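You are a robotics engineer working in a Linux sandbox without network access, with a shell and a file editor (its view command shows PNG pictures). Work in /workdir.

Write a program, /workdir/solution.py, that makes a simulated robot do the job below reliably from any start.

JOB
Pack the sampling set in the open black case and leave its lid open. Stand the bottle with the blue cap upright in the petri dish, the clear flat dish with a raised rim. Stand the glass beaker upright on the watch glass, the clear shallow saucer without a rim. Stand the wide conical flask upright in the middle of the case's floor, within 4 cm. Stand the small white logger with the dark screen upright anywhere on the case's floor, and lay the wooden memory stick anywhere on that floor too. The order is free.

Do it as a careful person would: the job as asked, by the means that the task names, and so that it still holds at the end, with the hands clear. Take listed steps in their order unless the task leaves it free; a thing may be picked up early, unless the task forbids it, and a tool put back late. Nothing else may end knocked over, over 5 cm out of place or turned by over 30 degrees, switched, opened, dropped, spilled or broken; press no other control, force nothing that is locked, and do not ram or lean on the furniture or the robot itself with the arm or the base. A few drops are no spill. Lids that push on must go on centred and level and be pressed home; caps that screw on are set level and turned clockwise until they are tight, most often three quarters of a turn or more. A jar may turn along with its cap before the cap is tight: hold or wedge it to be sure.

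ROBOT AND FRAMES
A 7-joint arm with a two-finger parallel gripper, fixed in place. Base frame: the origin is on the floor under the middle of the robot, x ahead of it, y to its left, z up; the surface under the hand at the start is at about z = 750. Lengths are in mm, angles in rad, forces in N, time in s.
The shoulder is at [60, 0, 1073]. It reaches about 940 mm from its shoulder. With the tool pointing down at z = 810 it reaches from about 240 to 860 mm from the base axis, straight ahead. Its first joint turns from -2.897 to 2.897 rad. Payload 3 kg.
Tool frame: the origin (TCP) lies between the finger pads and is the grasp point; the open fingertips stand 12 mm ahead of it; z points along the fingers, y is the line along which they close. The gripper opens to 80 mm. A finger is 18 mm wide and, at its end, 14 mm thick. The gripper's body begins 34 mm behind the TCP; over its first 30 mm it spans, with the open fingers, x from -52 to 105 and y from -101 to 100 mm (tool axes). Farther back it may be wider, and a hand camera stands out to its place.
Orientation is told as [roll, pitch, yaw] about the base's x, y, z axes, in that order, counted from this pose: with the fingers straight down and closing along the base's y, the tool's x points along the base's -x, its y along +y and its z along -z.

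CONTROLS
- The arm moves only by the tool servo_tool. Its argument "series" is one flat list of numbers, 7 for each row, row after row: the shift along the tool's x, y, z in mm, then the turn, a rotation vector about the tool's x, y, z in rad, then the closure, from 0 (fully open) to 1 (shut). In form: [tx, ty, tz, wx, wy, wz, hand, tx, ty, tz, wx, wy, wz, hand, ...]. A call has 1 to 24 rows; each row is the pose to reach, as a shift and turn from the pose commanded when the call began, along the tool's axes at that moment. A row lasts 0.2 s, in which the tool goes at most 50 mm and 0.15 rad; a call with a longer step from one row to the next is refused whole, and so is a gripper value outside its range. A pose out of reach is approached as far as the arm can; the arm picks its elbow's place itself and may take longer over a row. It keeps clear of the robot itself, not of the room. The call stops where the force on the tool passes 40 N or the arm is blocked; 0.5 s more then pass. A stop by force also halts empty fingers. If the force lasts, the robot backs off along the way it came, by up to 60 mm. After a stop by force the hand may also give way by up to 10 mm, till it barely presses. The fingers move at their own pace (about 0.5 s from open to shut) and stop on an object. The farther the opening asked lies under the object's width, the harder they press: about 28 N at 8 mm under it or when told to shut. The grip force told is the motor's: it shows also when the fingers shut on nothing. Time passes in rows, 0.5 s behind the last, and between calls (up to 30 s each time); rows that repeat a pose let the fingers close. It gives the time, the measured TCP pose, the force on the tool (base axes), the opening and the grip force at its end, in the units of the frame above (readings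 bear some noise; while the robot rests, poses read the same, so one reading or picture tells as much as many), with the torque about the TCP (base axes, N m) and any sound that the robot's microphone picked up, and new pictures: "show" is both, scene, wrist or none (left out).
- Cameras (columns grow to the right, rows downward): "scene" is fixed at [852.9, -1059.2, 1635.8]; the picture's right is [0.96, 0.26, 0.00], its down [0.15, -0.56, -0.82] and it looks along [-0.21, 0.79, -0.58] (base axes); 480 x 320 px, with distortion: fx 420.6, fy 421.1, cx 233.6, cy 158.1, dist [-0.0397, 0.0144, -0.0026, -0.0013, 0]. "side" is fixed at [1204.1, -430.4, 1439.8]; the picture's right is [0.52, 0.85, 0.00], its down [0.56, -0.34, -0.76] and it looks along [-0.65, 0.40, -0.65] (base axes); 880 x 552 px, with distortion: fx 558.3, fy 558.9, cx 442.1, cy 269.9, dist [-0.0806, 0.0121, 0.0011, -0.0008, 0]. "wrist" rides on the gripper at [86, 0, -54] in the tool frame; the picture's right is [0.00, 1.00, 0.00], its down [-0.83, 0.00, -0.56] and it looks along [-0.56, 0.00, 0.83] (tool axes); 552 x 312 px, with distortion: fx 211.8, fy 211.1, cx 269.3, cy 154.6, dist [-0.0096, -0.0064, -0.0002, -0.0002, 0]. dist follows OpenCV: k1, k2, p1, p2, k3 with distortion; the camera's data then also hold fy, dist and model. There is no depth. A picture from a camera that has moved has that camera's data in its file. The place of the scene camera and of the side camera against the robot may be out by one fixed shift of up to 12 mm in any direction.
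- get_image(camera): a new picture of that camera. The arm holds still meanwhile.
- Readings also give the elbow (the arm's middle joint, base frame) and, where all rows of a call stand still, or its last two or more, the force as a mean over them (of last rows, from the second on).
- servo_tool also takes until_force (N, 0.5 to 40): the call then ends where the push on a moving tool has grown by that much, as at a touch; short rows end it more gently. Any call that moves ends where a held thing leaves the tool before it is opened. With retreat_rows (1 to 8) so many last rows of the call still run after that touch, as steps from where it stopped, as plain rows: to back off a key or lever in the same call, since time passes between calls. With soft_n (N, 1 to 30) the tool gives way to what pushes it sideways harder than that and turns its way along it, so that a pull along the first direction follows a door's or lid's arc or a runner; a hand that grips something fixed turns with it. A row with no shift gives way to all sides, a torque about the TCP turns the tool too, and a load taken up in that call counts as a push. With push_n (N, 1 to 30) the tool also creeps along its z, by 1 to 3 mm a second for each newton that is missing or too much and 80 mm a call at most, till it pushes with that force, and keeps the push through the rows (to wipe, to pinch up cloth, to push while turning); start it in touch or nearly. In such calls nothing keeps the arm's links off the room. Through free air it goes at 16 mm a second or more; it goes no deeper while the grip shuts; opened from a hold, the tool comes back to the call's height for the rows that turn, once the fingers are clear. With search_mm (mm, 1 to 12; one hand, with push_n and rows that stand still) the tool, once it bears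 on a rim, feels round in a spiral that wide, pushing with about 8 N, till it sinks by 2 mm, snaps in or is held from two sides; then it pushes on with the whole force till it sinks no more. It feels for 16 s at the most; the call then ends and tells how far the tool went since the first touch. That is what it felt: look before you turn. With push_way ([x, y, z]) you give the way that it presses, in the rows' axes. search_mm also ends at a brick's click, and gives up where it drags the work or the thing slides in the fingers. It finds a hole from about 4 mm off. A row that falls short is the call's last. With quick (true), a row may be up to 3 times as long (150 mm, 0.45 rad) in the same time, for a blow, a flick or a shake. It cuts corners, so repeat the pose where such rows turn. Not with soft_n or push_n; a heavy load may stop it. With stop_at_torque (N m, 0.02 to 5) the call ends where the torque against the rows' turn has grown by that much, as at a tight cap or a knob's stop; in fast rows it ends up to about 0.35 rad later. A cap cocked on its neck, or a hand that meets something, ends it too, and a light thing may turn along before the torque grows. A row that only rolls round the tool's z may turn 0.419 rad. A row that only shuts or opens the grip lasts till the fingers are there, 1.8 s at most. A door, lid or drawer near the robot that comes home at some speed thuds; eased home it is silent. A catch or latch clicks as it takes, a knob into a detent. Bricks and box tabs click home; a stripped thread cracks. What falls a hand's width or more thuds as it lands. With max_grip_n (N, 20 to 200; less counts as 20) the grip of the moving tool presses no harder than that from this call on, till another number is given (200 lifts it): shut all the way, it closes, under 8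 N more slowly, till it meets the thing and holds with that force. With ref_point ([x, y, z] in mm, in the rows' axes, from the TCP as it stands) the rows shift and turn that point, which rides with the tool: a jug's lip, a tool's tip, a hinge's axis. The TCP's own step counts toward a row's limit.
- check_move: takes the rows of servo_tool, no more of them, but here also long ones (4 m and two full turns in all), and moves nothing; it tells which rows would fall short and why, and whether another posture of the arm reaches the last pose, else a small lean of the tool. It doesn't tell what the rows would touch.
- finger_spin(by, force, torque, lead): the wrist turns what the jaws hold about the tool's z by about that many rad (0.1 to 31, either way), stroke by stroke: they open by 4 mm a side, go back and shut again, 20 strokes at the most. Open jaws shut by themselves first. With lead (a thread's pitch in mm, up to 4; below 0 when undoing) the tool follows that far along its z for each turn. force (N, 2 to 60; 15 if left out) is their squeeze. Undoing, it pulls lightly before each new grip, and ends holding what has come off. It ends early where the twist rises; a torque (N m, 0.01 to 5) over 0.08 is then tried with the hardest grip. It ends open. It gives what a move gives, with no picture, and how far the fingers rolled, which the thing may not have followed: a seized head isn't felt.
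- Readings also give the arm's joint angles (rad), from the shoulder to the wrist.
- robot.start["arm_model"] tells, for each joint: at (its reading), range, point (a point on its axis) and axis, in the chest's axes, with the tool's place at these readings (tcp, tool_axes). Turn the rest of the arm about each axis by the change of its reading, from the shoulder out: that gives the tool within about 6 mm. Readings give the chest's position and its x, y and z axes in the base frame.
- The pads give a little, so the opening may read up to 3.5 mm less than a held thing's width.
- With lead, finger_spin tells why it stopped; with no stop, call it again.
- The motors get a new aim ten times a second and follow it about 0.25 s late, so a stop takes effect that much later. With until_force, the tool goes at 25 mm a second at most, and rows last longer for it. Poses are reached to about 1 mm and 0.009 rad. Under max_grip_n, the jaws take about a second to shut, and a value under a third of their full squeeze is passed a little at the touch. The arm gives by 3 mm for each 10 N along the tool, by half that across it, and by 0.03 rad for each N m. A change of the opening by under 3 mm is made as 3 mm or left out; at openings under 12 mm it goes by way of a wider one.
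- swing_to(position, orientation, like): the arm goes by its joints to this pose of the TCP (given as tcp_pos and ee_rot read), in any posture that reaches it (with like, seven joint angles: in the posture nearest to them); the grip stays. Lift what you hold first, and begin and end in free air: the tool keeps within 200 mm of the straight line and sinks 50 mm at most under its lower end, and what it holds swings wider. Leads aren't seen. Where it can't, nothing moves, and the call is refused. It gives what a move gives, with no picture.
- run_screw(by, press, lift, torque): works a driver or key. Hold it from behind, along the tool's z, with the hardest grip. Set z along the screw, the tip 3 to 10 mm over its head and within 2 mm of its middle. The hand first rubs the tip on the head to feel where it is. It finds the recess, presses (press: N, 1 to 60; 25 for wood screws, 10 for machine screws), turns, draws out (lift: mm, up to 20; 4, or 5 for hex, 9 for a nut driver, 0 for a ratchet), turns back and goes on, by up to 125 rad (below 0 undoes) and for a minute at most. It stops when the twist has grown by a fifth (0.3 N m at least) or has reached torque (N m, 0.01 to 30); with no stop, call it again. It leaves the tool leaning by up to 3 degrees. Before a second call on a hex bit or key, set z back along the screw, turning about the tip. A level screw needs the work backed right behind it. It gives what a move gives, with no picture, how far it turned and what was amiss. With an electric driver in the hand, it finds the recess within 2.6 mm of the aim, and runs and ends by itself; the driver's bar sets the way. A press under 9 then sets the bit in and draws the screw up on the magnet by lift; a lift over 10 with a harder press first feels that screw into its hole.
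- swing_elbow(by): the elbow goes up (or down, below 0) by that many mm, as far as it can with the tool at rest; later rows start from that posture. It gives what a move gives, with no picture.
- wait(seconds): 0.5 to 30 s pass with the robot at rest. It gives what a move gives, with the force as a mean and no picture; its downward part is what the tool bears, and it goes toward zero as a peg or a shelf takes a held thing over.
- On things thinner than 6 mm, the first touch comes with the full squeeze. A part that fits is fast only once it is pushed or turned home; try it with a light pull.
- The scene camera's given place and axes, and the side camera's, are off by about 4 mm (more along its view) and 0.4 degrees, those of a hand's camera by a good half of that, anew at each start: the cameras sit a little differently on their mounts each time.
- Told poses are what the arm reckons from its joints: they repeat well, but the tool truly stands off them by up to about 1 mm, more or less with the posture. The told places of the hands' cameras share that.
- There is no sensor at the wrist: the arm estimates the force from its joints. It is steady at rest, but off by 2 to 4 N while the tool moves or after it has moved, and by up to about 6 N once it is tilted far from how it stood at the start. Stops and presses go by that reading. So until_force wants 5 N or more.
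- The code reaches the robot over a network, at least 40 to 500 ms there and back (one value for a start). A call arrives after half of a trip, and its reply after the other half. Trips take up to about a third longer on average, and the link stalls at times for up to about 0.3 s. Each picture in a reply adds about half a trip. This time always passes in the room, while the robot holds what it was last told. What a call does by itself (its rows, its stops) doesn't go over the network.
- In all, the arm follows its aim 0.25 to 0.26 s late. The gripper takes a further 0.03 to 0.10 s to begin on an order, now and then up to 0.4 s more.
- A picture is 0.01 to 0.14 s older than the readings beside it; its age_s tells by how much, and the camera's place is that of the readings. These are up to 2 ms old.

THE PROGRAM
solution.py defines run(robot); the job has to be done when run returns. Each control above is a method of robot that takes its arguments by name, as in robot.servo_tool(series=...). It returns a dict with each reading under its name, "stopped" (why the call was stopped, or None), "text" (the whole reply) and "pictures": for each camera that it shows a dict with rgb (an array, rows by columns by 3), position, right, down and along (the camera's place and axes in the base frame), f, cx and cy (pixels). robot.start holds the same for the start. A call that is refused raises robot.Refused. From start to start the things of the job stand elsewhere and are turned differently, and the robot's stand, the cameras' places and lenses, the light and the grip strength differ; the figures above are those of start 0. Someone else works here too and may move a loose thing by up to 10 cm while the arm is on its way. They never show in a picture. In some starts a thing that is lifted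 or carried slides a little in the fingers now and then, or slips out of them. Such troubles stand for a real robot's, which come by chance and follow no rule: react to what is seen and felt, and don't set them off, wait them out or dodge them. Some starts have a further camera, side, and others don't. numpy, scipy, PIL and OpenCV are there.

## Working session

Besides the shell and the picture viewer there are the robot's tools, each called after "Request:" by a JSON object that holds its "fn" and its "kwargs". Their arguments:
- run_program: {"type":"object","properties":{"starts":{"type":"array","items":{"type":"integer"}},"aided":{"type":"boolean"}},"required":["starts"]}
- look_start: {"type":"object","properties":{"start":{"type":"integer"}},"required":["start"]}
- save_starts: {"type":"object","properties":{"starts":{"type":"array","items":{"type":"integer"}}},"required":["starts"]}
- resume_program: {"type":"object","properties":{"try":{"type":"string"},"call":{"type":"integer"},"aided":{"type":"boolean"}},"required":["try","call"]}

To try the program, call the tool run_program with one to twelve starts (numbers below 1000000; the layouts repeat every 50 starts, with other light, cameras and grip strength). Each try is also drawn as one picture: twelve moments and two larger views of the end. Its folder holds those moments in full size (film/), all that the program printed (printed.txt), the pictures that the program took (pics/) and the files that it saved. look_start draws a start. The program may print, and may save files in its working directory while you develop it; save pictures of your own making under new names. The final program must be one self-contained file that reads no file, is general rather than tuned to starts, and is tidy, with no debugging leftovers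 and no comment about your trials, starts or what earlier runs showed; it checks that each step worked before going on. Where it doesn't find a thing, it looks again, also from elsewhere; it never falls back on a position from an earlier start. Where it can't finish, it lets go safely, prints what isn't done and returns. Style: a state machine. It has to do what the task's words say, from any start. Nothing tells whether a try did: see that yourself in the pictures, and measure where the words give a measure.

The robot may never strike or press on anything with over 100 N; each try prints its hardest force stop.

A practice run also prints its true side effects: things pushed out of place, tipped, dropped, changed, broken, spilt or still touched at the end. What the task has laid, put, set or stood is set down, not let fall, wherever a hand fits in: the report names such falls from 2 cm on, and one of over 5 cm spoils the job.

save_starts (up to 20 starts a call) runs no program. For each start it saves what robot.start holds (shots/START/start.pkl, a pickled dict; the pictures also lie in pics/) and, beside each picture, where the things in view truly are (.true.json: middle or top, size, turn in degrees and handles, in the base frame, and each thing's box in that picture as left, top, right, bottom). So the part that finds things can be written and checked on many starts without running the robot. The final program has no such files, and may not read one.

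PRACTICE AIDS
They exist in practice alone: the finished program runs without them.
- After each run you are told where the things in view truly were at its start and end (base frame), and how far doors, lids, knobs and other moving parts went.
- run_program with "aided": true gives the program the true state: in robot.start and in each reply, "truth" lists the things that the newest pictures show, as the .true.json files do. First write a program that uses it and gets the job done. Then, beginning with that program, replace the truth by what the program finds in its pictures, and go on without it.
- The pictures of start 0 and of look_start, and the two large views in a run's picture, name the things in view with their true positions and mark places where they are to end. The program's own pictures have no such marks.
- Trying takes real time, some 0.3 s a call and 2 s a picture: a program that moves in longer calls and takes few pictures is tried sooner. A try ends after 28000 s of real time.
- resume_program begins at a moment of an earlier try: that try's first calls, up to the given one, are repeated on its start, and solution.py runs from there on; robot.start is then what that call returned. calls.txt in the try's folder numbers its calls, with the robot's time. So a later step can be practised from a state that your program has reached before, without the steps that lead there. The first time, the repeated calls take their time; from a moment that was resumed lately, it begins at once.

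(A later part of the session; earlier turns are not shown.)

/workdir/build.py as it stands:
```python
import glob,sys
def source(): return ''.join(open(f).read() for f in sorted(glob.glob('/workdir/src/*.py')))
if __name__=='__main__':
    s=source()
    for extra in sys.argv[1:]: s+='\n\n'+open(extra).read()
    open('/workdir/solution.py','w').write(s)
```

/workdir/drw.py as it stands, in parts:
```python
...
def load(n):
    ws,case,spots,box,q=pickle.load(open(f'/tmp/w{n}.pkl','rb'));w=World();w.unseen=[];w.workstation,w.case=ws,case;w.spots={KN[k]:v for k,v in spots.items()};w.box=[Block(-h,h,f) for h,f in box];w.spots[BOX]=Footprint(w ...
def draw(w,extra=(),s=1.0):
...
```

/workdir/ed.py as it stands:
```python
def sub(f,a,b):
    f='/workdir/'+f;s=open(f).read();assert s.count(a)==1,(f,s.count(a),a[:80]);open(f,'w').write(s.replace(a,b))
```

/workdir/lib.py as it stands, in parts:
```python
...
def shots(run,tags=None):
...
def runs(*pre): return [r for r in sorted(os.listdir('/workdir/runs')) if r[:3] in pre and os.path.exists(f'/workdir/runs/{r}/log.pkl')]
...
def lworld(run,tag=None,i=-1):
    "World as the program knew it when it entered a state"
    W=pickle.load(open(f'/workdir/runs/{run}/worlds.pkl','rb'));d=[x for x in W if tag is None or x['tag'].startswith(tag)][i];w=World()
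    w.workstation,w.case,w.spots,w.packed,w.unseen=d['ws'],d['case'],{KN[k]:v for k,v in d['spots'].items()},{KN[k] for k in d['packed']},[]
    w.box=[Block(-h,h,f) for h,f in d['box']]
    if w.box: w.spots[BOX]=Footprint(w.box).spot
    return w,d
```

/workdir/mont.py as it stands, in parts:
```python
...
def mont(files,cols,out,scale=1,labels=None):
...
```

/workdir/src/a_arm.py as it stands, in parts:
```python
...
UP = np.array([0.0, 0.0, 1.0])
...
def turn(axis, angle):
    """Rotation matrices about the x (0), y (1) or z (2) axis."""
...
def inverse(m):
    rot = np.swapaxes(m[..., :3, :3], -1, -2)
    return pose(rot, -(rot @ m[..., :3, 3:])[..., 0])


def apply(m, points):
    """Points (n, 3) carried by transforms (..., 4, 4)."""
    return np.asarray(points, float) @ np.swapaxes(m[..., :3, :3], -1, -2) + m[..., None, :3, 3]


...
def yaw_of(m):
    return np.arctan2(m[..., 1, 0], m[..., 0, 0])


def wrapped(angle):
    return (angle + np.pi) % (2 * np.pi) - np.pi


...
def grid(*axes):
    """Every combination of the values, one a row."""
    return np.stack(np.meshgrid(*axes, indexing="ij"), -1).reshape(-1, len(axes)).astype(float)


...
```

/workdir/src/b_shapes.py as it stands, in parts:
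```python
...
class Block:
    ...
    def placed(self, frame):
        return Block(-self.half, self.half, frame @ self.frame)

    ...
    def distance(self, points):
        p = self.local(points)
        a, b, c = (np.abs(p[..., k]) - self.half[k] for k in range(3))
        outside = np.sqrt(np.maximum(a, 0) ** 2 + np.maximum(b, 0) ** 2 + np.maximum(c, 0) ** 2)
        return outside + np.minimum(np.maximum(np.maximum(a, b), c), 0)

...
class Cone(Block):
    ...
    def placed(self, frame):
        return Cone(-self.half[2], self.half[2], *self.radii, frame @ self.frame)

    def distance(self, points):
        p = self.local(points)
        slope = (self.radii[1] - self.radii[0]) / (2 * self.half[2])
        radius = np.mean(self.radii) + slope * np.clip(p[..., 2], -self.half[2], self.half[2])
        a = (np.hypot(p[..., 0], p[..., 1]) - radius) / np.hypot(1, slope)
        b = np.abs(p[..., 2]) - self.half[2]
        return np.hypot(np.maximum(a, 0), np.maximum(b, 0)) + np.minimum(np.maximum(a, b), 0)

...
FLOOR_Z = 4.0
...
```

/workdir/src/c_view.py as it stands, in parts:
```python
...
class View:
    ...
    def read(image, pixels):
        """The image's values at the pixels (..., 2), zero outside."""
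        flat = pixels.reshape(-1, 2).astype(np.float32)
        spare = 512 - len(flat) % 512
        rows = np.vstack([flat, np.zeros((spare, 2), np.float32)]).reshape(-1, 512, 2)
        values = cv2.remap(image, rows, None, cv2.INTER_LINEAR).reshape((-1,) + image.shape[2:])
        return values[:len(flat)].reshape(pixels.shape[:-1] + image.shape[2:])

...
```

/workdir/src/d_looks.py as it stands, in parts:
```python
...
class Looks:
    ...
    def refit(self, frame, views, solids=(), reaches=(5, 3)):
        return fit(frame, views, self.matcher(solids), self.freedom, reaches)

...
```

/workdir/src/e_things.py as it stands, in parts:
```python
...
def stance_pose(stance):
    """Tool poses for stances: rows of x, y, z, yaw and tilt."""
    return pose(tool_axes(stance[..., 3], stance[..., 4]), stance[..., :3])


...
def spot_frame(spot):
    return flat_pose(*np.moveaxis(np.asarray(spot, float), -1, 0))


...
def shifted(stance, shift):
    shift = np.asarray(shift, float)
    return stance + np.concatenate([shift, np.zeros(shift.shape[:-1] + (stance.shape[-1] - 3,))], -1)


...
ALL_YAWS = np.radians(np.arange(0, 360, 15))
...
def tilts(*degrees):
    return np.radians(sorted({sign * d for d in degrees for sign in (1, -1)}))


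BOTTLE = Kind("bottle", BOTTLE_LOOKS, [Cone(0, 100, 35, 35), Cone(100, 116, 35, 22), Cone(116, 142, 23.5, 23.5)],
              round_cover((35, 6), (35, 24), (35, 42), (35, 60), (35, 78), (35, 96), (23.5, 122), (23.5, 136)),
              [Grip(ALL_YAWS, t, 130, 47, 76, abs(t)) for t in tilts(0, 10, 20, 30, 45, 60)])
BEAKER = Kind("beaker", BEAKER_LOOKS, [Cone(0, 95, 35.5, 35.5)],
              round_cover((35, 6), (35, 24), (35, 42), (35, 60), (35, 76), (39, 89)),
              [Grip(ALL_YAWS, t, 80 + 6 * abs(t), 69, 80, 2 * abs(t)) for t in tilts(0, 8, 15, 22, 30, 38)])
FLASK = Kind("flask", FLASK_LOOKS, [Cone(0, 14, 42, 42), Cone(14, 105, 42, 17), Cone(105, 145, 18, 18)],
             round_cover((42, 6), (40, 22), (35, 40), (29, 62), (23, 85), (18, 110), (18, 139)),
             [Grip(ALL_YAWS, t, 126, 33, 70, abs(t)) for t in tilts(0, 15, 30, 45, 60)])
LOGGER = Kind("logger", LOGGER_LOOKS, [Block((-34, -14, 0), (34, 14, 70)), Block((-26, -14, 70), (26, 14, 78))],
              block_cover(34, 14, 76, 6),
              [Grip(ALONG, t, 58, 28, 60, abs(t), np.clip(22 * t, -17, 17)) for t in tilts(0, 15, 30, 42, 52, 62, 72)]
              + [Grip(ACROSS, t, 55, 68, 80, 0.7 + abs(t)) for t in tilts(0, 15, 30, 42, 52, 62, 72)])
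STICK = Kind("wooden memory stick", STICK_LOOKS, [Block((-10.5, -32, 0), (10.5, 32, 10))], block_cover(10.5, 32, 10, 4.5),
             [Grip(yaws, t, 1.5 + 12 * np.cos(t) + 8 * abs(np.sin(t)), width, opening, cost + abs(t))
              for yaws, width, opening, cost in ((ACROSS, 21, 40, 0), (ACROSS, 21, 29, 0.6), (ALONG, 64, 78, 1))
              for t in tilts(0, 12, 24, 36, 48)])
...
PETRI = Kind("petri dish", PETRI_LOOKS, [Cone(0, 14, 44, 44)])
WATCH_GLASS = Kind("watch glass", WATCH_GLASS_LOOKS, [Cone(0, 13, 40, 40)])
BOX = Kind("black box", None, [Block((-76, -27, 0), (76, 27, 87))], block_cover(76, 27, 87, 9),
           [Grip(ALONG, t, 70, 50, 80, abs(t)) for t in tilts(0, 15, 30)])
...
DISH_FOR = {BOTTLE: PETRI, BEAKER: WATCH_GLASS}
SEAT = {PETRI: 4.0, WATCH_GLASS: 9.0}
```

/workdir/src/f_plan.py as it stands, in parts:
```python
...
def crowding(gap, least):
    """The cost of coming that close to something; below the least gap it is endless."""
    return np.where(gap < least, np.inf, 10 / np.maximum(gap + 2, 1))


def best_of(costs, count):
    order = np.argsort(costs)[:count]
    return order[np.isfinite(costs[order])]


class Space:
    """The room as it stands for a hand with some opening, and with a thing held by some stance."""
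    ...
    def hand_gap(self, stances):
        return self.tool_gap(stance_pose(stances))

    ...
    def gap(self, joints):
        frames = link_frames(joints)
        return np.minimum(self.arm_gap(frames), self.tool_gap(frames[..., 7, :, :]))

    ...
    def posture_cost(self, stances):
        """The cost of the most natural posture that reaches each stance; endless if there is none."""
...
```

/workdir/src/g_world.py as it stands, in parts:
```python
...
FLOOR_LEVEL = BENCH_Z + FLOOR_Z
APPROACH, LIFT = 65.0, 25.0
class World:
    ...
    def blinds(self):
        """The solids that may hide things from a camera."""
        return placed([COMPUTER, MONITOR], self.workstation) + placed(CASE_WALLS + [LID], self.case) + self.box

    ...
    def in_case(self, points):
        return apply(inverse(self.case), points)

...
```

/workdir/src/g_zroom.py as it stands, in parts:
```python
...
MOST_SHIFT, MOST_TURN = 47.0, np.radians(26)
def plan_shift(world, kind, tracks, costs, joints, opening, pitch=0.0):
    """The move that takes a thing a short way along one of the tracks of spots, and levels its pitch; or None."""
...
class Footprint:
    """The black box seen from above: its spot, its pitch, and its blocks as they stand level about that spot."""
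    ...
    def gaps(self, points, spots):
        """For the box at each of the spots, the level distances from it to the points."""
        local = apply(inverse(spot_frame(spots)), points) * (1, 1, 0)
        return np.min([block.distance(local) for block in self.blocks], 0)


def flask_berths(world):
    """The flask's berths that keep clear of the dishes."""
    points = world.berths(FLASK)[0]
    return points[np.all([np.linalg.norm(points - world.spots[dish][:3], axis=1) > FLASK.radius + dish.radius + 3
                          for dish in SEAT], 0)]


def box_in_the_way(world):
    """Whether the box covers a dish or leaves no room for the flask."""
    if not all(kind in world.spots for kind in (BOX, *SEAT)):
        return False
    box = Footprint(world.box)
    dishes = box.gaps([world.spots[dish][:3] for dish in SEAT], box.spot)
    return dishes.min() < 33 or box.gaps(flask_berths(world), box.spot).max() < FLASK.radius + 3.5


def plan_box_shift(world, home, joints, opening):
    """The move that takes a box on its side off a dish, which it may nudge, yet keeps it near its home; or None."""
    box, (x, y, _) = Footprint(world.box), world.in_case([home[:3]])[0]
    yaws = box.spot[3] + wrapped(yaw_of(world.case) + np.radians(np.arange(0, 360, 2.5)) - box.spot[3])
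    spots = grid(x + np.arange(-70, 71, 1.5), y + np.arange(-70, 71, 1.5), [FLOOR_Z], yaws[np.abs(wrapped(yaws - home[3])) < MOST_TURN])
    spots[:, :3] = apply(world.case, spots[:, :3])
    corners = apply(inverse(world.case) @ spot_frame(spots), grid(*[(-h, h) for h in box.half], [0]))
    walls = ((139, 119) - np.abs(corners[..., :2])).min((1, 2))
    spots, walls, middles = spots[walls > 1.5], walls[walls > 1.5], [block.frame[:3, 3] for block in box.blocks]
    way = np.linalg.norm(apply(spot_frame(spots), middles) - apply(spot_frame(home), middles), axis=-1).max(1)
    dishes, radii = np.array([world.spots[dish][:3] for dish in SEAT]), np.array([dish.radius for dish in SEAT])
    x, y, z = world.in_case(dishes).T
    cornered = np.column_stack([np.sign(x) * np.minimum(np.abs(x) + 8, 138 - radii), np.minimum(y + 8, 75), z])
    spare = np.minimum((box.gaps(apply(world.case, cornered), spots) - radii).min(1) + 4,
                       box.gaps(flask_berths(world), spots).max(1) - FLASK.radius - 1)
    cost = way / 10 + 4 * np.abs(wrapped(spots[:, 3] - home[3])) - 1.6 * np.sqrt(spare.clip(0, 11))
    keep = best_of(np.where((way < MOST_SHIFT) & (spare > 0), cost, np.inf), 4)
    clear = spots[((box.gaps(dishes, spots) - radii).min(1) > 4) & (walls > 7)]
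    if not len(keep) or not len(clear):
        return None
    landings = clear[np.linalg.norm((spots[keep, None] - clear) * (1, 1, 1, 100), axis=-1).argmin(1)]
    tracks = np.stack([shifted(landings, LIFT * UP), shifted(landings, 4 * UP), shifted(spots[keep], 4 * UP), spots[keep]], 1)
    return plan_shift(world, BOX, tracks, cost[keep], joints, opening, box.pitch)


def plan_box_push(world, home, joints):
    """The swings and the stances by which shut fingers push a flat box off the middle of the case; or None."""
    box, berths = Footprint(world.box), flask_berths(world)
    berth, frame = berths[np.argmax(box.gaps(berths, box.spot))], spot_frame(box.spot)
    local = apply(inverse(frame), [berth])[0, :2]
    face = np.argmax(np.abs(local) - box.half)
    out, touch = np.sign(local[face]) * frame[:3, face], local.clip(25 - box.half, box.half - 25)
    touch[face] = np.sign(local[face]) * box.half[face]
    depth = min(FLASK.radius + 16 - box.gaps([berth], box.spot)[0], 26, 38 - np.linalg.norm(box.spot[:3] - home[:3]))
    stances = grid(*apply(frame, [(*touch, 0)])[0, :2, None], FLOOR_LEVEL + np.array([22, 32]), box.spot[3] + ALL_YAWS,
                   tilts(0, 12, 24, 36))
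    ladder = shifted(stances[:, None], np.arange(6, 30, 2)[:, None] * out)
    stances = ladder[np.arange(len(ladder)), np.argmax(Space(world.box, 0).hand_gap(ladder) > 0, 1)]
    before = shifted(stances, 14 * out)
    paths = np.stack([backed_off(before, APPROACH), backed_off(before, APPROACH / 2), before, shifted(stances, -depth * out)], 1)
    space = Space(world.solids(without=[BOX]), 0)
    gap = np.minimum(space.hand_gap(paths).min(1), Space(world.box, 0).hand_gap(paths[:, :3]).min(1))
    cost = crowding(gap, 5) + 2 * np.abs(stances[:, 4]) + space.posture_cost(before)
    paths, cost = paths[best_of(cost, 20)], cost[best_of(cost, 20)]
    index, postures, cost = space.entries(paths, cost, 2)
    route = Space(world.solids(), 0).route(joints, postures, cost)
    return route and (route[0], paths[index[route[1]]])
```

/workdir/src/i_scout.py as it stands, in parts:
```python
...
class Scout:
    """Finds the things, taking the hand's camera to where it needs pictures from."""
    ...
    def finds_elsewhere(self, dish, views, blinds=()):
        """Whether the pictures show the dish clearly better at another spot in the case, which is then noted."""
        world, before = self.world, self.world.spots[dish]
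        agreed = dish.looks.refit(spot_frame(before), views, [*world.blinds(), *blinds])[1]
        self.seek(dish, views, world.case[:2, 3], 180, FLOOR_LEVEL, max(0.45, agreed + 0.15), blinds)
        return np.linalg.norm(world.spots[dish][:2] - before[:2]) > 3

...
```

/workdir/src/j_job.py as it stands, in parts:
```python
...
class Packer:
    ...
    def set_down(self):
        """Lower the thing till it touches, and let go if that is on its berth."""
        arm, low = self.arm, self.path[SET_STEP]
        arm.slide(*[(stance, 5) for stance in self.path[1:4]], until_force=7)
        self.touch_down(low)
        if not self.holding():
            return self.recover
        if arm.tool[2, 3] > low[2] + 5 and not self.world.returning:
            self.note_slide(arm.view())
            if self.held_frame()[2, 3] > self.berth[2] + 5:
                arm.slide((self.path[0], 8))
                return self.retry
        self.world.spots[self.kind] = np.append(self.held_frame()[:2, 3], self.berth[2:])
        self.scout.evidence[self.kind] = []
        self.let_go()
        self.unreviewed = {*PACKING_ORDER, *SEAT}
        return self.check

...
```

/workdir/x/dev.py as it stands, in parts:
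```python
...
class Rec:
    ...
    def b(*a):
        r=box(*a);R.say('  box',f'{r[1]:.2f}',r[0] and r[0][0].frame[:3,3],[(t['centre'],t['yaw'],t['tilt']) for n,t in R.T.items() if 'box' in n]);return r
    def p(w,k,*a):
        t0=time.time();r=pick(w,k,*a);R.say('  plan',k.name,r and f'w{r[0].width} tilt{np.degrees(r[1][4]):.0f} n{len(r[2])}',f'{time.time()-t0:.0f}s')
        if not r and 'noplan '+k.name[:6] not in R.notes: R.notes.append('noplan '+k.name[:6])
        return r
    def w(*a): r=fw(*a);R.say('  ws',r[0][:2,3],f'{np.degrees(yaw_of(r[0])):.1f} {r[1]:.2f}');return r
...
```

```bash
cd /workdir && cat > t24.py <<'EOF'
from lib import *
TN={'stick':('wooden memory stick',STICK),'logger':('room logger',LOGGER),'beaker':('lab beaker',BEAKER),'bottle':('water bottle',BOTTLE),'flask':('conical flask',FLASK)}
for run in runs(*sys.argv[1:]):
    W=pickle.load(open(f'runs/{run}/worlds.pkl','rb'))
    for s in shots(run):
        if not s['tag'].startswith(('carry','aim')): continue
        name,kind=TN[s['tag'].split()[1]]
        if kind not in DISH_FOR: continue
        i=max(k for k,x in enumerate(W) if x['n']<=s['n']);w,d=lworld(run,None,i)
        frame=s['tool']@inverse(stance_pose(d['held']));v=s['view'];dish=DISH_FOR[kind]
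        sc=Scout(None,w);t0=time.time();bl=placed(kind.solids,frame)
        before=w.spots[dish].copy()
        g=dish.looks.refit(spot_frame(before),[v],[*w.blinds(),*bl])[1]
        r=sc.finds_elsewhere(dish,[v],bl)
        out=f"{run[-3:]} {kind.name[:6]} t{np.degrees(d['held'][4]):3.0f} g{g:.2f} {r} {w.spots[dish][:2]-before[:2]}"
        # pretend it was believed 30 mm off
        w.spots[dish]=shifted(before,30*w.case[:3,0]*(1 if dish is PETRI else -1))
        r=sc.finds_elsewhere(dish,[v],bl)
        print(out,'| off:',r,w.spots[dish][:2]-before[:2],f'{time.time()-t0:.1f}s',flush=True)
EOF
python t24.py 009 010 012 2>&1 | tail -50
```

```text
101 beaker t 38 g0.62 False [0. 0.] | off: False [  2.88 -29.86] 0.4s
103 beaker t-15 g0.72 False [0. 0.] | off: True [0.53 2.41] 0.2s
103 bottle t-20 g0.51 False [0. 0.] | off: True [0.55 1.64] 0.3s
104 beaker t-15 g0.72 False [0. 0.] | off: True [-0.2   1.54] 0.3s
104 bottle t-20 g0.50 False [0. 0.] | off: True [0.23 1.21] 0.3s
109 beaker t-15 g0.71 False [0. 0.] | off: True [-0.21  0.52] 0.3s
109 bottle t-20 g0.55 False [0. 0.] | off: True [1.03 0.18] 0.3s
113 beaker t-15 g0.73 False [0. 0.] | off: True [-0.47  0.53] 0.2s
113 bottle t-20 g0.55 False [0. 0.] | off: True [0.54 1.23] 0.3s
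114 beaker t-15 g0.72 False [0. 0.] | off: True [-1.02  0.8 ] 0.3s
114 bottle t-20 g0.57 False [0. 0.] | off: True [-0.95  0.06] 0.3s
115 beaker t-15 g0.72 False [0. 0.] | off: True [0.3  0.11] 0.3s
115 bottle t-20 g0.45 False [0. 0.] | off: True [ 1.14 -0.31] 0.3s
119 beaker t-22 g0.74 False [0. 0.] | off: True [1.06 0.21] 0.2s
119 bottle t-20 g0.49 False [0. 0.] | off: True [0.68 0.23] 0.4s
102 beaker t 38 g0.66 False [0. 0.] | off: True [-0.1   1.06] 0.3s
102 bottle t 60 g0.00 False [0. 0.] | off: False [-4.57 29.65] 0.3s
117 bottle t-20 g0.54 False [0. 0.] | off: True [0.68 0.48] 0.4s
118 bottle t-30 g0.33 False [0. 0.] | off: False [29.99  0.73] 0.3s
126 beaker t 38 g0.48 False [0. 0.] | off: True [-2.18  0.19] 0.2s
126 bottle t-20 g0.54 False [0. 0.] | off: True [-0.29  1.36] 0.3s
136 beaker t-30 g0.64 False [0. 0.] | off: True [-1.67 -0.34] 0.2s
136 bottle t-30 g0.22 False [0. 0.] | off: False [21.66 20.75] 0.3s
143 beaker t-30 g0.66 False [0. 0.] | off: True [-0.14 -0.17] 0.2s
143 bottle t 45 g0.54 False [0. 0.] | off: True [ 1.35 -0.37] 0.4s
150 beaker t-22 g0.44 False [0. 0.] | off: False [-21.72  20.7 ] 0.2s
150 bottle t-20 g0.55 False [0. 0.] | off: True [ 0.67 -0.7 ] 0.3s
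151 beaker t-22 g0.75 False [0. 0.] | off: True [ 0.46 -0.66] 0.3s
151 bottle t 45 g0.30 False [0. 0.] | off: False [-2.69 29.88] 0.4s
112 beaker t-15 g0.56 False [0. 0.] | off: True [ 1.24 -0.4 ] 0.3s
117 beaker t-30 g0.71 False [0. 0.] | off: True [-0.5  -0.03] 0.2s
120 beaker t-15 g0.73 False [0. 0.] | off: True [0.15 0.85] 0.3s
121 beaker t-15 g0.73 False [0. 0.] | off: True [0.41 1.56] 0.3s
122 beaker t-15 g0.58 False [0. 0.] | off: True [ 0.22 -0.28] 0.3s
128 beaker t-15 g0.54 False [0. 0.] | off: False [ 17.39 -24.45] 0.3s
151 beaker t-22 g0.74 False [0. 0.] | off: True [ 0.2  -0.47] 0.2s
168 bottle t-20 g0.52 False [0. 0.] | off: True [ 0.34 -0.04] 0.3s
```

```bash
cd /workdir && python - <<'EOF'
from ed import sub
sub('src/j_job.py',"""low[2] + 5 and not self.world.returning""","""low[2] + 8 and not self.world.returning""")
sub('src/j_job.py',"""> self.berth[2] + 5:""","""> self.berth[2] + 8:""")
EOF
cat > t25.py <<'EOF'
from drw import *
ims=[];lab=[]
for r in ('012_start168','010_start118','010_start150','010_start126'):
    W=pickle.load(open(f'runs/{r}/worlds.pkl','rb'))
    idx=[k for k,x in enumerate(W) if x['box'] and (W[k-1]['tag'].startswith('inspect'))]
    for i in idx[:2]:
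        w,d=lworld(r,None,i);b=Footprint(w.box)
        print(r,d['tag'],'box',w.in_case([b.spot[:3]])[0],np.degrees(wrapped(b.spot[3]-yaw_of(w.case))).round(1),'pitch',np.degrees(b.pitch).round(1),'glass',w.in_case([w.spots[WATCH_GLASS][:3]])[0],'gap',b.gaps([w.spots[WATCH_GLASS][:3]],b.spot)-40)
        ims.append(draw(w));lab.append(r[-3:]+d['tag'])
mont(ims,4,'v/a.png',1,lab)
EOF
python t25.py
```

```text
012_start168 approach box box [106.73  -4.49   6.96] -95.3 pitch 3.1 glass [94.65 66.12  4.  ] gap [-43.31]
012_start168 choose box box [108.9  -42.02   2.01] -90.0 pitch 0.1 glass [101.85  80.87   4.  ] gap [7.16]
010_start118 choose box box [107.33  -4.05   6.81] -95.3 pitch 3.4 glass [95.01 66.22  4.  ] gap [-43.66]
010_start150 approach box box [82.52  4.71  7.24] -93.4 pitch 3.4 glass [89.89 66.78  4.  ] gap [-50.11]
010_start150 choose box box [56.58 -8.87  2.6 ] -67.2 pitch 0.2 glass [95.45 71.33  4.  ] gap [0.95]
010_start126 approach box box [96.22 20.11 12.24] -94.1 pitch 5.5 glass [90.66 65.96  4.  ] gap [-57.18]
010_start126 choose box box [55.18 -0.03  5.23] -68.0 pitch 0.2 glass [97.68 73.33  4.  ] gap [0.93]
```

View /workdir/v/a.png

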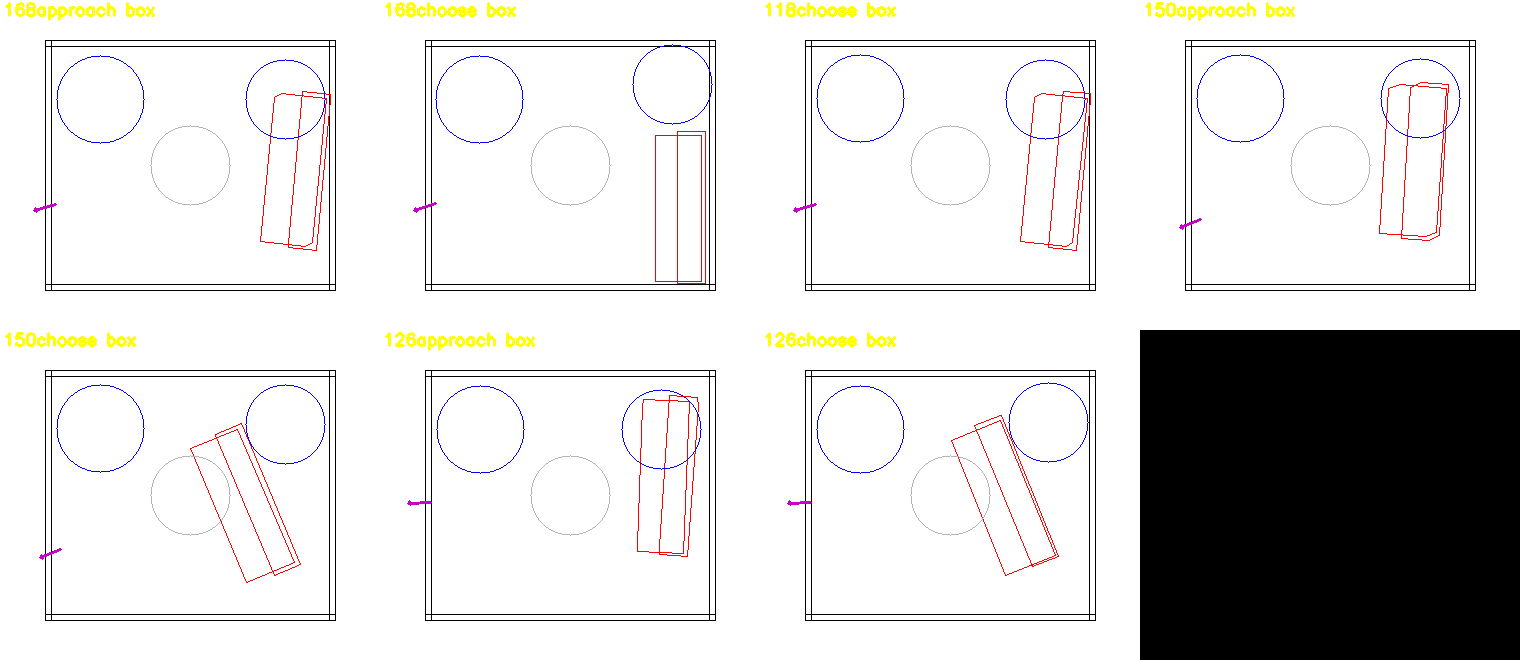

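```bash
cd /workdir && cat > t25.py <<'EOF'
from drw import *
ims=[];lab=[]
for r in ('012_start112','012_start120','012_start121','012_start122','012_start128'):
    W=pickle.load(open(f'runs/{r}/worlds.pkl','rb'))
    idx=[k for k,x in enumerate(W) if x['box'] and (W[k-1]['tag'].startswith('inspect'))]
    for i in idx[:3]:
        w,d=lworld(r,None,i);b=Footprint(w.box)
        print(r,d['tag'],'side',b.on_side,'box',w.in_case([b.spot[:3]])[0],np.degrees(wrapped(b.spot[3]-yaw_of(w.case))).round(1),'pitch',np.degrees(b.pitch).round(1),'petri',w.in_case([w.spots[PETRI][:3]])[0],'gap',b.gaps([w.spots[PETRI][:3]],b.spot),'flask',b.gaps(flask_berths(w),b.spot).max(),box_in_the_way(w))
        ims.append(draw(w));lab.append(r[-3:]+d['tag'])
mont(ims,4,'v/a.png',1,lab)
EOF
python t25.py; grep -h -E "^[a-z_]+ |plan " runs/012_start120/log.txt | tr '\n' ';' | cut -c1-600
```

```text
012_start112 push_box box side False box [-58.67 -27.53   8.25] -86.0 pitch 6.7 petri [-88.82  67.     4.  ] gap [20.4] flask 50.865434833125505 True
012_start112 push_box box side False box [-63.21 -29.24   8.45] -84.8 pitch 7.9 petri [-89.66  66.98   4.  ] gap [22.21] flask 55.95470063361711 True
012_start112 choose box side False box [-62.84 -29.19   8.45] -84.9 pitch 7.9 petri [-89.75  67.28   4.  ] gap [22.48] flask 55.546267595554355 True
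012_start120 choose box side True box [-100.09  -40.32   10.82] 86.3 pitch -5.9 petri [-91.02  66.57   4.  ] gap [31.25] flask 105.25109270978385 True
012_start121 choose  side True box [-106.02  -56.31   21.96] 88.2 pitch 15.8 petri [-90.73  66.33   4.  ] gap [47.99] flask 112.15294596205024 False
012_start122 choose  side True box [-64.78 -86.35  28.99] 106.4 pitch 21.4 petri [-90.1   66.37   4.  ] gap [79.46] flask 93.1460773172114 False
012_start128 choose  side True box [-90.87 -67.85  22.76] 104.3 pitch 17.3 petri [-90.03  66.33   4.  ] gap [57.87] flask 111.76541231572253 False
survey ;inspect_case ;choose box;  plan wooden memory stick w64 tilt12 n2 1s;approach stick;grasp stick;try_hold stick;carry stick;aim stick;set_down stick;check stick;choose stick;  plan logger w28 tilt-30 n3 4s;approach logger;grasp logger;try_hold logger;carry logger;aim logger;set_down logger;check logger;choose logger;examine beaker;choose beaker;  plan beaker w69 tilt-15 n2 2s;approach beaker;grasp beaker;try_hold beaker;carry beaker;aim beaker;
```

View /workdir/v/a.png

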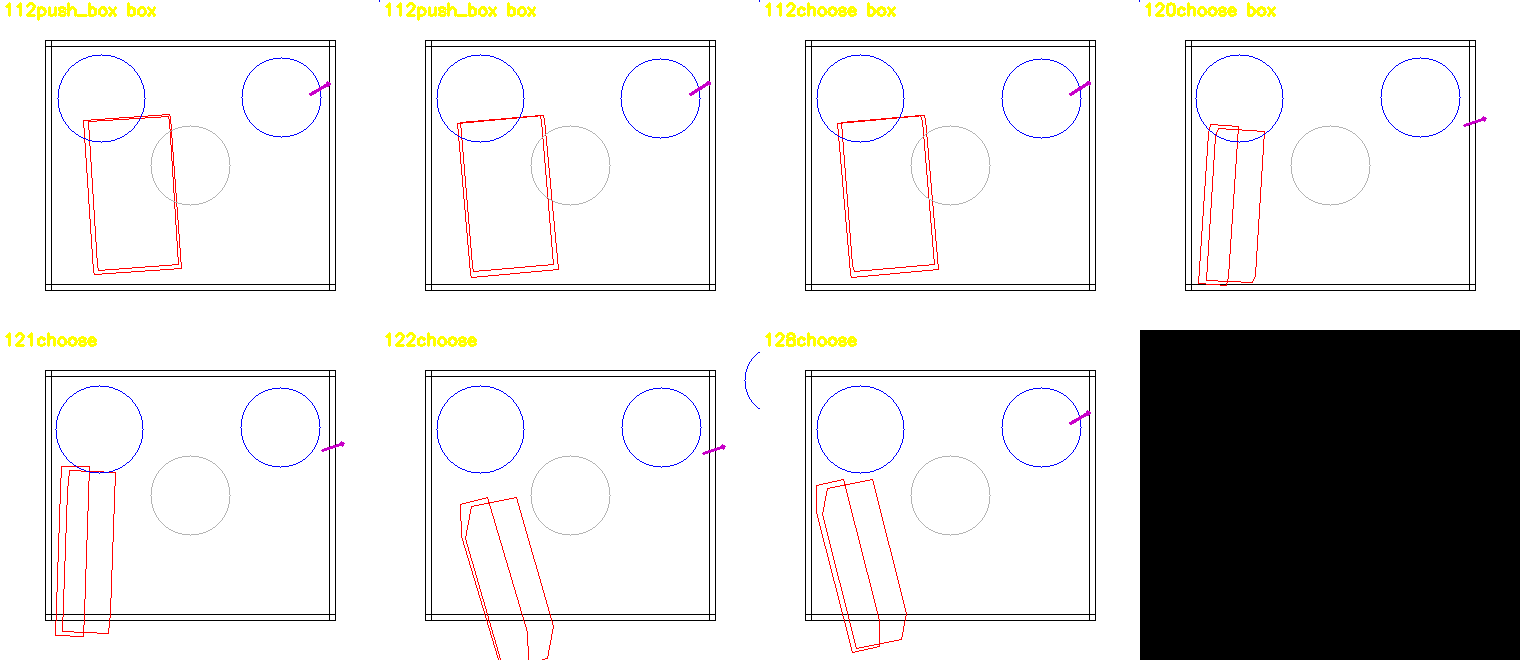

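```bash
cd /workdir && python - <<'EOF'
from ed import sub
f='src/g_zroom.py'
sub(f,'''        return np.min([block.distance(local) for block in self.blocks], 0)
''','''        return np.min([block.distance(local) for block in self.blocks], 0)

    def wall_gap(self, case, spots):
        """For the box at each of the spots, how far it stays from the case's walls."""
        corners = apply(inverse(case) @ spot_frame(spots), grid(*[(-h, h) for h in self.half], [0]))
        return ((139, 119) - np.abs(corners[..., :2])).min((1, 2))
''')
s=open(f).read();i=s.index('def box_in_the_way');j=s.index('    ladder = ')
s=s[:i]+'''def crowded_berth(world):
    """The berth on which the box leaves the least room, and by how much that is too little."""
    box, berths = Footprint(world.box), flask_berths(world)
    berths = [berths[np.argmax(box.gaps(berths, box.spot))], *(world.spots[dish][:3] for dish in SEAT)]
    lack = (FLASK.radius + 3.5, 33, 33) - box.gaps(berths, box.spot)
    return berths[np.argmax(lack)], lack.max()


def box_in_the_way(world):
    return all(kind in world.spots for kind in (BOX, *SEAT)) and crowded_berth(world)[1] > 0


def nearest(spots, to):
    """Of the spots, the one most like each of the others, above all in its turn."""
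    return spots[np.linalg.norm((to[:, None] - spots) * (1, 1, 1, 300), axis=-1).argmin(1)]


def plan_box_shift(world, home, joints, opening):
    """The move that takes a box on its side off a dish, which it may nudge, yet keeps it near its home; or None."""
    box, (x, y, _) = Footprint(world.box), world.in_case([home[:3]])[0]
    yaws = box.spot[3] + wrapped(yaw_of(world.case) + np.radians(np.arange(0, 360, 2.5)) - box.spot[3])
    steps = np.arange(-75, 76, 1.5)
    spots = grid(x + steps, y + steps, [FLOOR_Z], yaws[np.abs(wrapped(yaws - home[3])) < MOST_TURN])
    spots[:, :3] = apply(world.case, spots[:, :3])
    spots, middles = spots[box.wall_gap(world.case, spots) > 1.5], [block.frame[:3, 3] for block in box.blocks]
    way = np.linalg.norm(apply(spot_frame(spots), middles) - apply(spot_frame(home), middles), axis=-1).max(1)
    dishes, radii = np.array([world.spots[dish][:3] for dish in SEAT]), np.array([dish.radius for dish in SEAT])
    x, y, z = world.in_case(dishes).T
    cornered = np.column_stack([np.sign(x) * np.minimum(np.abs(x) + 8, 138 - radii), np.minimum(y + 8, 75), z])
    spare = np.minimum((box.gaps(apply(world.case, cornered), spots) - radii).min(1) + 4,
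                       box.gaps(flask_berths(world), spots).max(1) - FLASK.radius - 1)
    cost = way / 10 + 4 * np.abs(wrapped(spots[:, 3] - home[3])) - 1.6 * np.sqrt(spare.clip(0, 11))
    keep = best_of(np.where((way < MOST_SHIFT) & (spare > 0), cost, np.inf), 4)
    clear = (box.gaps(dishes, spots) - radii).min(1)
    roomy = spots[(clear > 4) & (box.wall_gap(world.case, spots) > 7)]
    if not len(keep) or not len(roomy):
        return None
    run_ups = nearest(spots[clear > 1], spots[keep])
    landings = nearest(roomy, run_ups)
    tracks = np.stack([shifted(landings, LIFT * UP), *shifted(np.array([landings, run_ups, spots[keep]]), 4 * UP), spots[keep]], 1)
    return plan_shift(world, BOX, tracks, cost[keep], joints, opening, box.pitch)


def plan_box_push(world, home, joints):
    """The swings and the stances by which shut fingers push a flat box off a berth; or None."""
    box, (berth, lack) = Footprint(world.box), crowded_berth(world)
    frame = spot_frame(box.spot)
    local = apply(inverse(frame), [berth])[0, :2]
    face = np.argmax(np.abs(local) - box.half)
    out, touch = np.sign(local[face]) * frame[:3, face], local.clip(25 - box.half, box.half - 25)
    touch[face] = np.sign(local[face]) * box.half[face]
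    depths = np.arange(min(lack + 12.5, 26, 38 - np.linalg.norm(box.spot[:3] - home[:3])))
    depth = depths[box.wall_gap(world.case, shifted(box.spot, -depths[:, None] * out)) > -9].max(initial=0)
    stances = grid(*apply(frame, [(*touch, 0)])[0, :2, None], FLOOR_LEVEL + np.array([22, 32, 40]), box.spot[3] + ALL_YAWS,
                   tilts(0, 12, 24, 36))
'''+s[j:]
s=s.replace("cost = crowding(gap, 5) + 2 * np.abs(stances[:, 4]) + space","cost = crowding(gap, 5) + 2 * np.abs(stances[:, 4]) + (stances[:, 2] - FLOOR_LEVEL) / 100 + space")
open(f,'w').write(s)
EOF
cat > t23.py <<'EOF'
from drw import *
src=open('src/g_zroom.py').read();i=src.index('def plan_box_shift');j=src.index('def plan_box_push')
exec(src[i:j].replace("    if not len(keep)","    print(len(keep),len(roomy),way[keep],spare[keep],world.in_case(spots[keep,:3])[0],np.degrees(spots[keep,3]-home[3]),'minway',way[spare>0].min())\n    if not len(keep)").replace("    return plan_shift","    print(np.column_stack([world.in_case(tracks[0,:,:3]),np.degrees(tracks[0,:,3]-home[3])]))\n    return plan_shift"))
for r,t in (('012_start120','choose'),('010_start126','approach'),('010_start118','choose'),('010_start150','approach')):
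    w,d=lworld(r,t,0);print(r,w.in_case([w.spots[BOX][:3]]));m=plan_box_shift(w,Footprint(w.box).spot,d['joints'],80);print(m and m.held)
for r in ('012_start112','010_start102','010_start117','010_start136'):
    w,d=lworld(r,'push_box',0);p=plan_box_push(w,Footprint(w.box).spot,d['joints']);print(r,p and (w.in_case(p[1][2:,:3]),np.degrees(p[1][0,3:]-(yaw_of(w.case),0))))
EOF
python t23.py
```

```text
012_start120 [[-100.09  -40.32   10.82]]
4 2571 [ 9.18 11.34  8.28 10.18] [1.12 1.04 0.66 0.58] [-106.09  -40.32    4.  ] [6.15 3.65 6.15 3.65] minway 7.566954138526444
[[ -26.59  -34.32   29.      1.15]
 [ -26.59  -34.32    8.      1.15]
 [ -31.09  -40.32    8.      3.65]
 [-106.09  -40.32    8.      6.15]
 [-106.09  -40.32    4.      6.15]]
None
010_start126 [[96.22 20.11 12.24]]
4 2760 [47.   46.77 46.5  46.71] [4.1  3.72 3.59 3.46] [52.72  5.11  4.  ] [24.09 24.09 24.09 24.09] minway 43.237559700020206
[[39.22  2.11 29.   24.09]
 [39.22  2.11  8.   24.09]
 [42.22  2.11  8.   24.09]
 [52.72  5.11  8.   24.09]
 [52.72  5.11  4.   24.09]]
[-0.    0.   70.    3.14  0.  ]
010_start118 [[107.33  -4.05   6.81]]
4 1317 [36.29 36.51 36.38 36.42] [3.33 3.64 3.01 3.27] [105.83 -40.05   4.  ] [2.79 5.29 2.79 5.29] minway 33.29870618242541
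[[ 32.33 -35.55  29.     5.29]
 [ 32.33 -35.55   8.     5.29]
 [ 41.33 -40.05   8.     5.29]
 [105.83 -40.05   8.     2.79]
 [105.83 -40.05   4.     2.79]]
[-0.    0.   70.    3.14  0.  ]
010_start150 [[82.52  4.71  7.24]]
4 8216 [32.66 32.2  32.81 32.09] [10.99 10.75 10.94 10.51] [51.02 -2.79  4.  ] [25.92 25.92 25.92 25.92] minway 22.107613113996106
[[43.52 -4.29 29.   25.92]
 [43.52 -4.29  8.   25.92]
 [46.52 -4.29  8.   25.92]
 [51.02 -2.79  8.   25.92]
 [51.02 -2.79  4.   25.92]]
[-0.    0.   70.    3.14  0.  ]
012_start112 None
010_start102 (array([[10.19, 24.87, 44.  ],
       [ 7.68, -6.03, 44.  ]]), array([250.34,  24.  ]))
010_start117 (array([[11.5 , 25.68, 44.  ],
       [12.11, -5.32, 44.  ]]), array([241.13,  24.  ]))
010_start136 (array([[17.85, 33.47, 44.  ],
       [13.96, -5.34, 44.  ]]), array([249.27,  24.  ]))
```

```bash
cd /workdir && python - <<'EOF'
from ed import sub
f='src/g_zroom.py'
sub(f,"FLOOR_LEVEL + np.array([22, 32, 40])","box.spot[2] + np.array([24, 34])")
sub(f," + (stances[:, 2] - FLOOR_LEVEL) / 100","")
EOF
cat > t26.py <<'EOF'
from drw import *
src=open('src/g_zroom.py').read();i=src.index('def plan_box_push')
exec(src[i:].replace("    paths, cost = paths[best","    pc=space.posture_cost(before);print(depth,world.in_case(before[:1,:3]),(gap>5).sum(),np.isfinite(pc).sum(),np.isfinite(cost).sum(),gap[np.isfinite(pc)].max(),np.hypot(*before[0,:2]));k=np.argsort(-gap*np.isfinite(pc))[:6];print(np.degrees(stances[k,3:]-(yaw_of(world.case),0)),gap[k],space.hand_gap(paths[k]),Space(world.box, 0).hand_gap(paths[k, :3]))\n    paths, cost = paths[best"))
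for r in ('012_start112',):
    w,d=lworld(r,'push_box',0);p=plan_box_push(w,Footprint(w.box).spot,d['joints']);print(r,p and (w.in_case(p[1][2:,:3]),np.degrees(p[1][0,3:]-(yaw_of(w.case),0))))
i=src.index('def plan_box_shift');j=src.index('def plan_box_push')
exec(src[i:j].replace("    if not len(keep)","    for lim in (10,20,30,35,40,44,47):k=np.argmax(np.where(way<lim,spare,-99));print(lim,spare[k],world.in_case(spots[k,None,:3]),np.degrees(spots[k,3]-home[3]),clear[k],cost[k])\n    return\n    if not len(keep)"))
w,d=lworld('012_start120','choose',0);plan_box_shift(w,Footprint(w.box).spot,d['joints'],80)
EOF
python t26.py
```

```text
21.0 [[-84.23  72.94  32.25]] 0 80 0 -0.050073294298684345 733.0958251944618
[[-11.01   0.  ]
 [  3.99  36.  ]
 [  3.99  24.  ]
 [  3.99  12.  ]
 [  3.99   0.  ]
 [  3.99 -12.  ]] [-39.36 -33.86 -40.94 -39.93 -39.71 -38.35] [[-33.73 -36.99 -39.36 -32.93]
 [-32.03 -30.88 -33.86 -25.95]
 [-40.94 -36.69 -32.44 -38.75]
 [-37.01 -39.93 -34.87 -36.32]
 [-34.07 -39.71 -36.64 -34.55]
 [-33.5  -38.35 -37.67 -33.52]] [[38.9  25.74  5.94]
 [17.89  6.52 -4.77]
 [37.02 25.98  1.42]
 [39.71 27.46  5.03]
 [40.   27.81  6.33]
 [39.25 27.3   4.33]]
012_start112 None
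10 1.124892078115046 [[-106.09  -40.32    4.  ]] 6.1546546286130255 -10.367564960972658 -0.34894883888833217
20 1.124892078115046 [[-106.09  -40.32    4.  ]] 6.1546546286130255 -10.367564960972658 -0.34894883888833217
30 5.197391135174449 [[-74.59 -37.32   4.  ]] -23.845345371386966 -6.468116849559401 0.8926875572818682
35 8.588850561589389 [[-68.59 -35.82   4.  ]] -23.845345371386966 -2.5882530899874183 0.45482391388594046
40 8.588850561589389 [[-68.59 -35.82   4.  ]] -23.845345371386966 -2.5882530899874183 0.45482391388594046
44 8.588850561589389 [[-68.59 -35.82   4.  ]] -23.845345371386966 -2.5882530899874183 0.45482391388594046
47 8.588850561589389 [[-68.59 -35.82   4.  ]] -23.845345371386966 -2.5882530899874183 0.45482391388594046
```

```bash
cd /workdir && sed -i 's/k=np.argsort(-gap\*np.isfinite(pc))\[:6\]/k=np.argsort(np.where(np.isfinite(pc),-gap,99))[:6];print(world.in_case(before[k,:3]))/' t26.py && python t26.py | head -28
```

```text
21.0 [[-84.23  72.94  32.25]] 0 80 0 -0.050073294298684345 733.0958251944618
[[-83.81  66.95  42.25]
 [-83.81  66.95  42.25]
 [-84.51  76.93  42.25]
 [-83.81  66.95  42.25]
 [-83.81  66.95  32.25]
 [-83.81  66.95  32.25]]
[[108.99 -12.  ]
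 [ 78.99 -12.  ]
 [ 93.99 -12.  ]
 [ 48.99 -24.  ]
 [ 48.99 -24.  ]
 [108.99 -12.  ]] [-0.05 -1.27 -7.33 -8.31 -9.77 -9.98] [[25.65 13.84  2.03 11.26]
 [26.12 14.07  2.01 11.26]
 [16.99  4.83 -7.33 11.26]
 [28.1  11.47 -3.47 -0.59]
 [26.84 10.4  -8.35 -9.77]
 [23.92 12.1   0.29  1.26]] [[23.82  6.11 -0.05]
 [24.04  6.11 -1.27]
 [28.06 17.43 -1.49]
 [18.4  -0.4  -8.31]
 [ 8.41 -4.99 -9.49]
 [14.11  3.59 -9.98]]
012_start112 None
10 1.124892078115046 [[-106.09  -40.32    4.  ]] 6.1546546286130255 -10.367564960972658 -0.34894883888833217
20 1.124892078115046 [[-106.09  -40.32    4.  ]] 6.1546546286130255 -10.367564960972658 -0.34894883888833217
30 5.197391135174449 [[-74.59 -37.32   4.  ]] -23.845345371386966 -6.468116849559401 0.8926875572818682
35 8.588850561589389 [[-68.59 -35.82   4.  ]] -23.845345371386966 -2.5882530899874183 0.45482391388594046
```

```bash
cd /workdir && python - <<'EOF'
from ed import sub
f='src/g_zroom.py'
sub(f,"np.array([24, 34])","np.array([24, 34, 44])")
sub(f,"14 * out)","12 * out)")
sub(f,"1.6 * np.sqrt(spare","2.4 * np.sqrt(spare")
EOF
python t23.py
```

```text
012_start120 [[-100.09  -40.32   10.82]]
4 2571 [32.99 34.79 34.42 31.57] [8.44 8.59 8.32 7.33] [-70.09 -37.32   4.  ] [-23.85 -23.85 -23.85 -23.85] minway 7.566954138526444
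[[-58.09 -31.32  29.   -23.85]
 [-58.09 -31.32   8.   -23.85]
 [-64.09 -37.32   8.   -23.85]
 [-70.09 -37.32   8.   -23.85]
 [-70.09 -37.32   4.   -23.85]]
[-0.    0.   70.    3.14  0.  ]
010_start126 [[96.22 20.11 12.24]]
4 2760 [47.   46.77 46.5  46.71] [4.1  3.72 3.59 3.46] [52.72  5.11  4.  ] [24.09 24.09 24.09 24.09] minway 43.237559700020206
[[39.22  2.11 29.   24.09]
 [39.22  2.11  8.   24.09]
 [42.22  2.11  8.   24.09]
 [52.72  5.11  8.   24.09]
 [52.72  5.11  4.   24.09]]
[-0.    0.   70.    3.14  0.  ]
010_start118 [[107.33  -4.05   6.81]]
4 1317 [36.51 36.29 36.42 36.38] [3.64 3.33 3.27 3.01] [110.33 -40.05   4.  ] [5.29 2.79 5.29 2.79] minway 33.29870618242541
[[ 33.83 -34.05  29.     7.79]
 [ 33.83 -34.05   8.     7.79]
 [ 42.83 -40.05   8.     7.79]
 [110.33 -40.05   8.     5.29]
 [110.33 -40.05   4.     5.29]]
[-0.    0.   70.    3.14  0.  ]
010_start150 [[82.52  4.71  7.24]]
4 8216 [32.66 32.81 32.2  33.18] [10.99 10.94 10.75 10.85] [51.02 -2.79  4.  ] [25.92 25.92 25.92 25.92] minway 22.107613113996106
[[43.52 -4.29 29.   25.92]
 [43.52 -4.29  8.   25.92]
 [46.52 -4.29  8.   25.92]
 [51.02 -2.79  8.   25.92]
 [51.02 -2.79  4.   25.92]]
[-0.    0.   70.    3.14  0.  ]
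012_start112 None
010_start102 (array([[10.03, 22.87, 42.36],
       [ 7.68, -6.03, 42.36]]), array([250.34,  24.  ]))
010_start117 (array([[11.46, 27.68, 41.64],
       [12.03, -1.32, 41.64]]), array([226.13,  24.  ]))
010_start136 (array([[17.65, 31.48, 43.6 ],
       [13.96, -5.34, 43.6 ]]), array([249.27,  24.  ]))
```

```bash
cd /workdir && python t26.py | head -26
```

```text
21.0 [[-84.09  70.94  32.25]] 0 118 0 0.2991922110960452 733.720909672423
[[-84.09  70.94  52.25]
 [-83.67  64.96  42.25]
 [-83.67  64.96  42.25]
 [-84.37  74.93  52.25]
 [-84.37  74.93  52.25]
 [-84.37  74.93  42.25]]
[[ 93.99 -12.  ]
 [108.99 -12.  ]
 [ 78.99 -12.  ]
 [108.99 -12.  ]
 [ 78.99 -12.  ]
 [ 93.99 -12.  ]] [ 0.3  -0.36 -1.03 -4.1  -4.11 -5.37] [[24.62 12.46  0.3  21.26]
 [27.62 15.8   3.99 11.26]
 [28.08 16.03  3.98 11.26]
 [19.53  7.72 -4.1  21.26]
 [19.99  7.94 -4.11 21.26]
 [18.95  6.79 -5.37 11.26]] [[34.82 13.89  9.14]
 [23.5   4.12 -0.36]
 [23.72  4.12 -1.03]
 [35.61 15.77  8.94]
 [35.82 15.84  7.71]
 [27.07 15.49 -1.25]]
012_start112 None
10 1.124892078115046 [[-106.09  -40.32    4.  ]] 6.1546546286130255 -10.367564960972658 -1.1974362754444838
20 1.124892078115046 [[-106.09  -40.32    4.  ]] 6.1546546286130255 -10.367564960972658 -1.1974362754444838
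```

```bash
cd /workdir && python - <<'EOF'
from ed import sub
f='src/g_zroom.py'
sub(f,"12 * out)","8 * out)")
sub(f,"tilts(0, 12, 24, 36))\n    ladder","tilts(0, 8, 16, 24, 32))\n    ladder")
sub(f,"crowding(gap, 5) + 2","crowding(gap, 3) + 2")
EOF
python t23.py | tail -8
```

```text
[-0.    0.   70.    3.14  0.  ]
012_start112 None
010_start102 (array([[ 9.55, 16.89, 42.36],
       [ 7.51, -8.03, 42.36]]), array([265.34,  24.  ]))
010_start117 (array([[11.66, 17.68, 41.64],
       [12.15, -7.32, 41.64]]), array([271.13,  24.  ]))
010_start136 (array([[17.05, 25.51, 43.6 ],
       [13.76, -7.33, 43.6 ]]), array([264.27,  24.  ]))
```

```bash
cd /workdir && python t26.py | head -24
```

```text
21.0 [[-83.81  66.95  32.25]] 1 178 0 2.6178023942939745 734.9858107722122
[[-83.95  68.95  52.25]
 [-84.23  72.94  52.25]
 [-83.67  64.96  52.25]
 [-84.23  72.94  52.25]
 [-83.95  68.95  52.25]
 [-83.95  68.95  52.25]]
[[ 93.99 -16.  ]
 [108.99 -16.  ]
 [ 93.99  -8.  ]
 [ 78.99 -16.  ]
 [108.99  -8.  ]
 [ 78.99  -8.  ]] [ 2.62  2.15  1.79  1.24 -2.4  -2.55] [[35.21 20.99  6.76 21.1 ]
 [29.68 15.92  2.15 21.1 ]
 [21.85 11.82  1.79 21.45]
 [30.46 16.37  2.29 21.1 ]
 [17.21  7.41 -2.4  21.45]
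 [17.37  7.41 -2.55 21.45]] [[32.3  10.2   2.62]
 [32.86 12.11  2.42]
 [35.25 10.27  8.03]
 [33.03 12.19  1.24]
 [35.86 12.    8.5 ]
 [36.12 12.12  8.54]]
012_start112 None
```

```bash
cd /workdir && python - <<'EOF'
from ed import sub
f='src/g_zroom.py'
sub(f,"""    stances = grid(*apply(frame, [(*touch, 0)])[0, :2, None], box.spot[2] + np.array([24, 34, 44]), box.spot[3] + ALL_YAWS,
                   tilts(0, 8, 16, 24, 32))
""","""    x, y, top = apply(frame, [(*touch, 52 - touch[0] * np.sin(box.pitch))])[0]
    stances = grid([x], [y], top - np.array([8, 18]), box.spot[3] + ALL_YAWS, tilts(0, 8, 16, 24, 32))
""")
EOF
python t23.py | tail -8
```

```text
012_start112 (array([[-83.67,  64.96,  61.16],
       [-81.65,  36.03,  61.16]]), array([ 93.99, -16.  ]))
010_start102 (array([[ 9.55, 16.89, 42.11],
       [ 7.51, -8.03, 42.11]]), array([265.34,  24.  ]))
010_start117 (array([[11.66, 17.68, 41.34],
       [12.15, -7.32, 41.34]]), array([271.13,  24.  ]))
010_start136 (array([[17.05, 25.51, 43.07],
       [13.76, -7.33, 43.07]]), array([264.27,  24.  ]))
```

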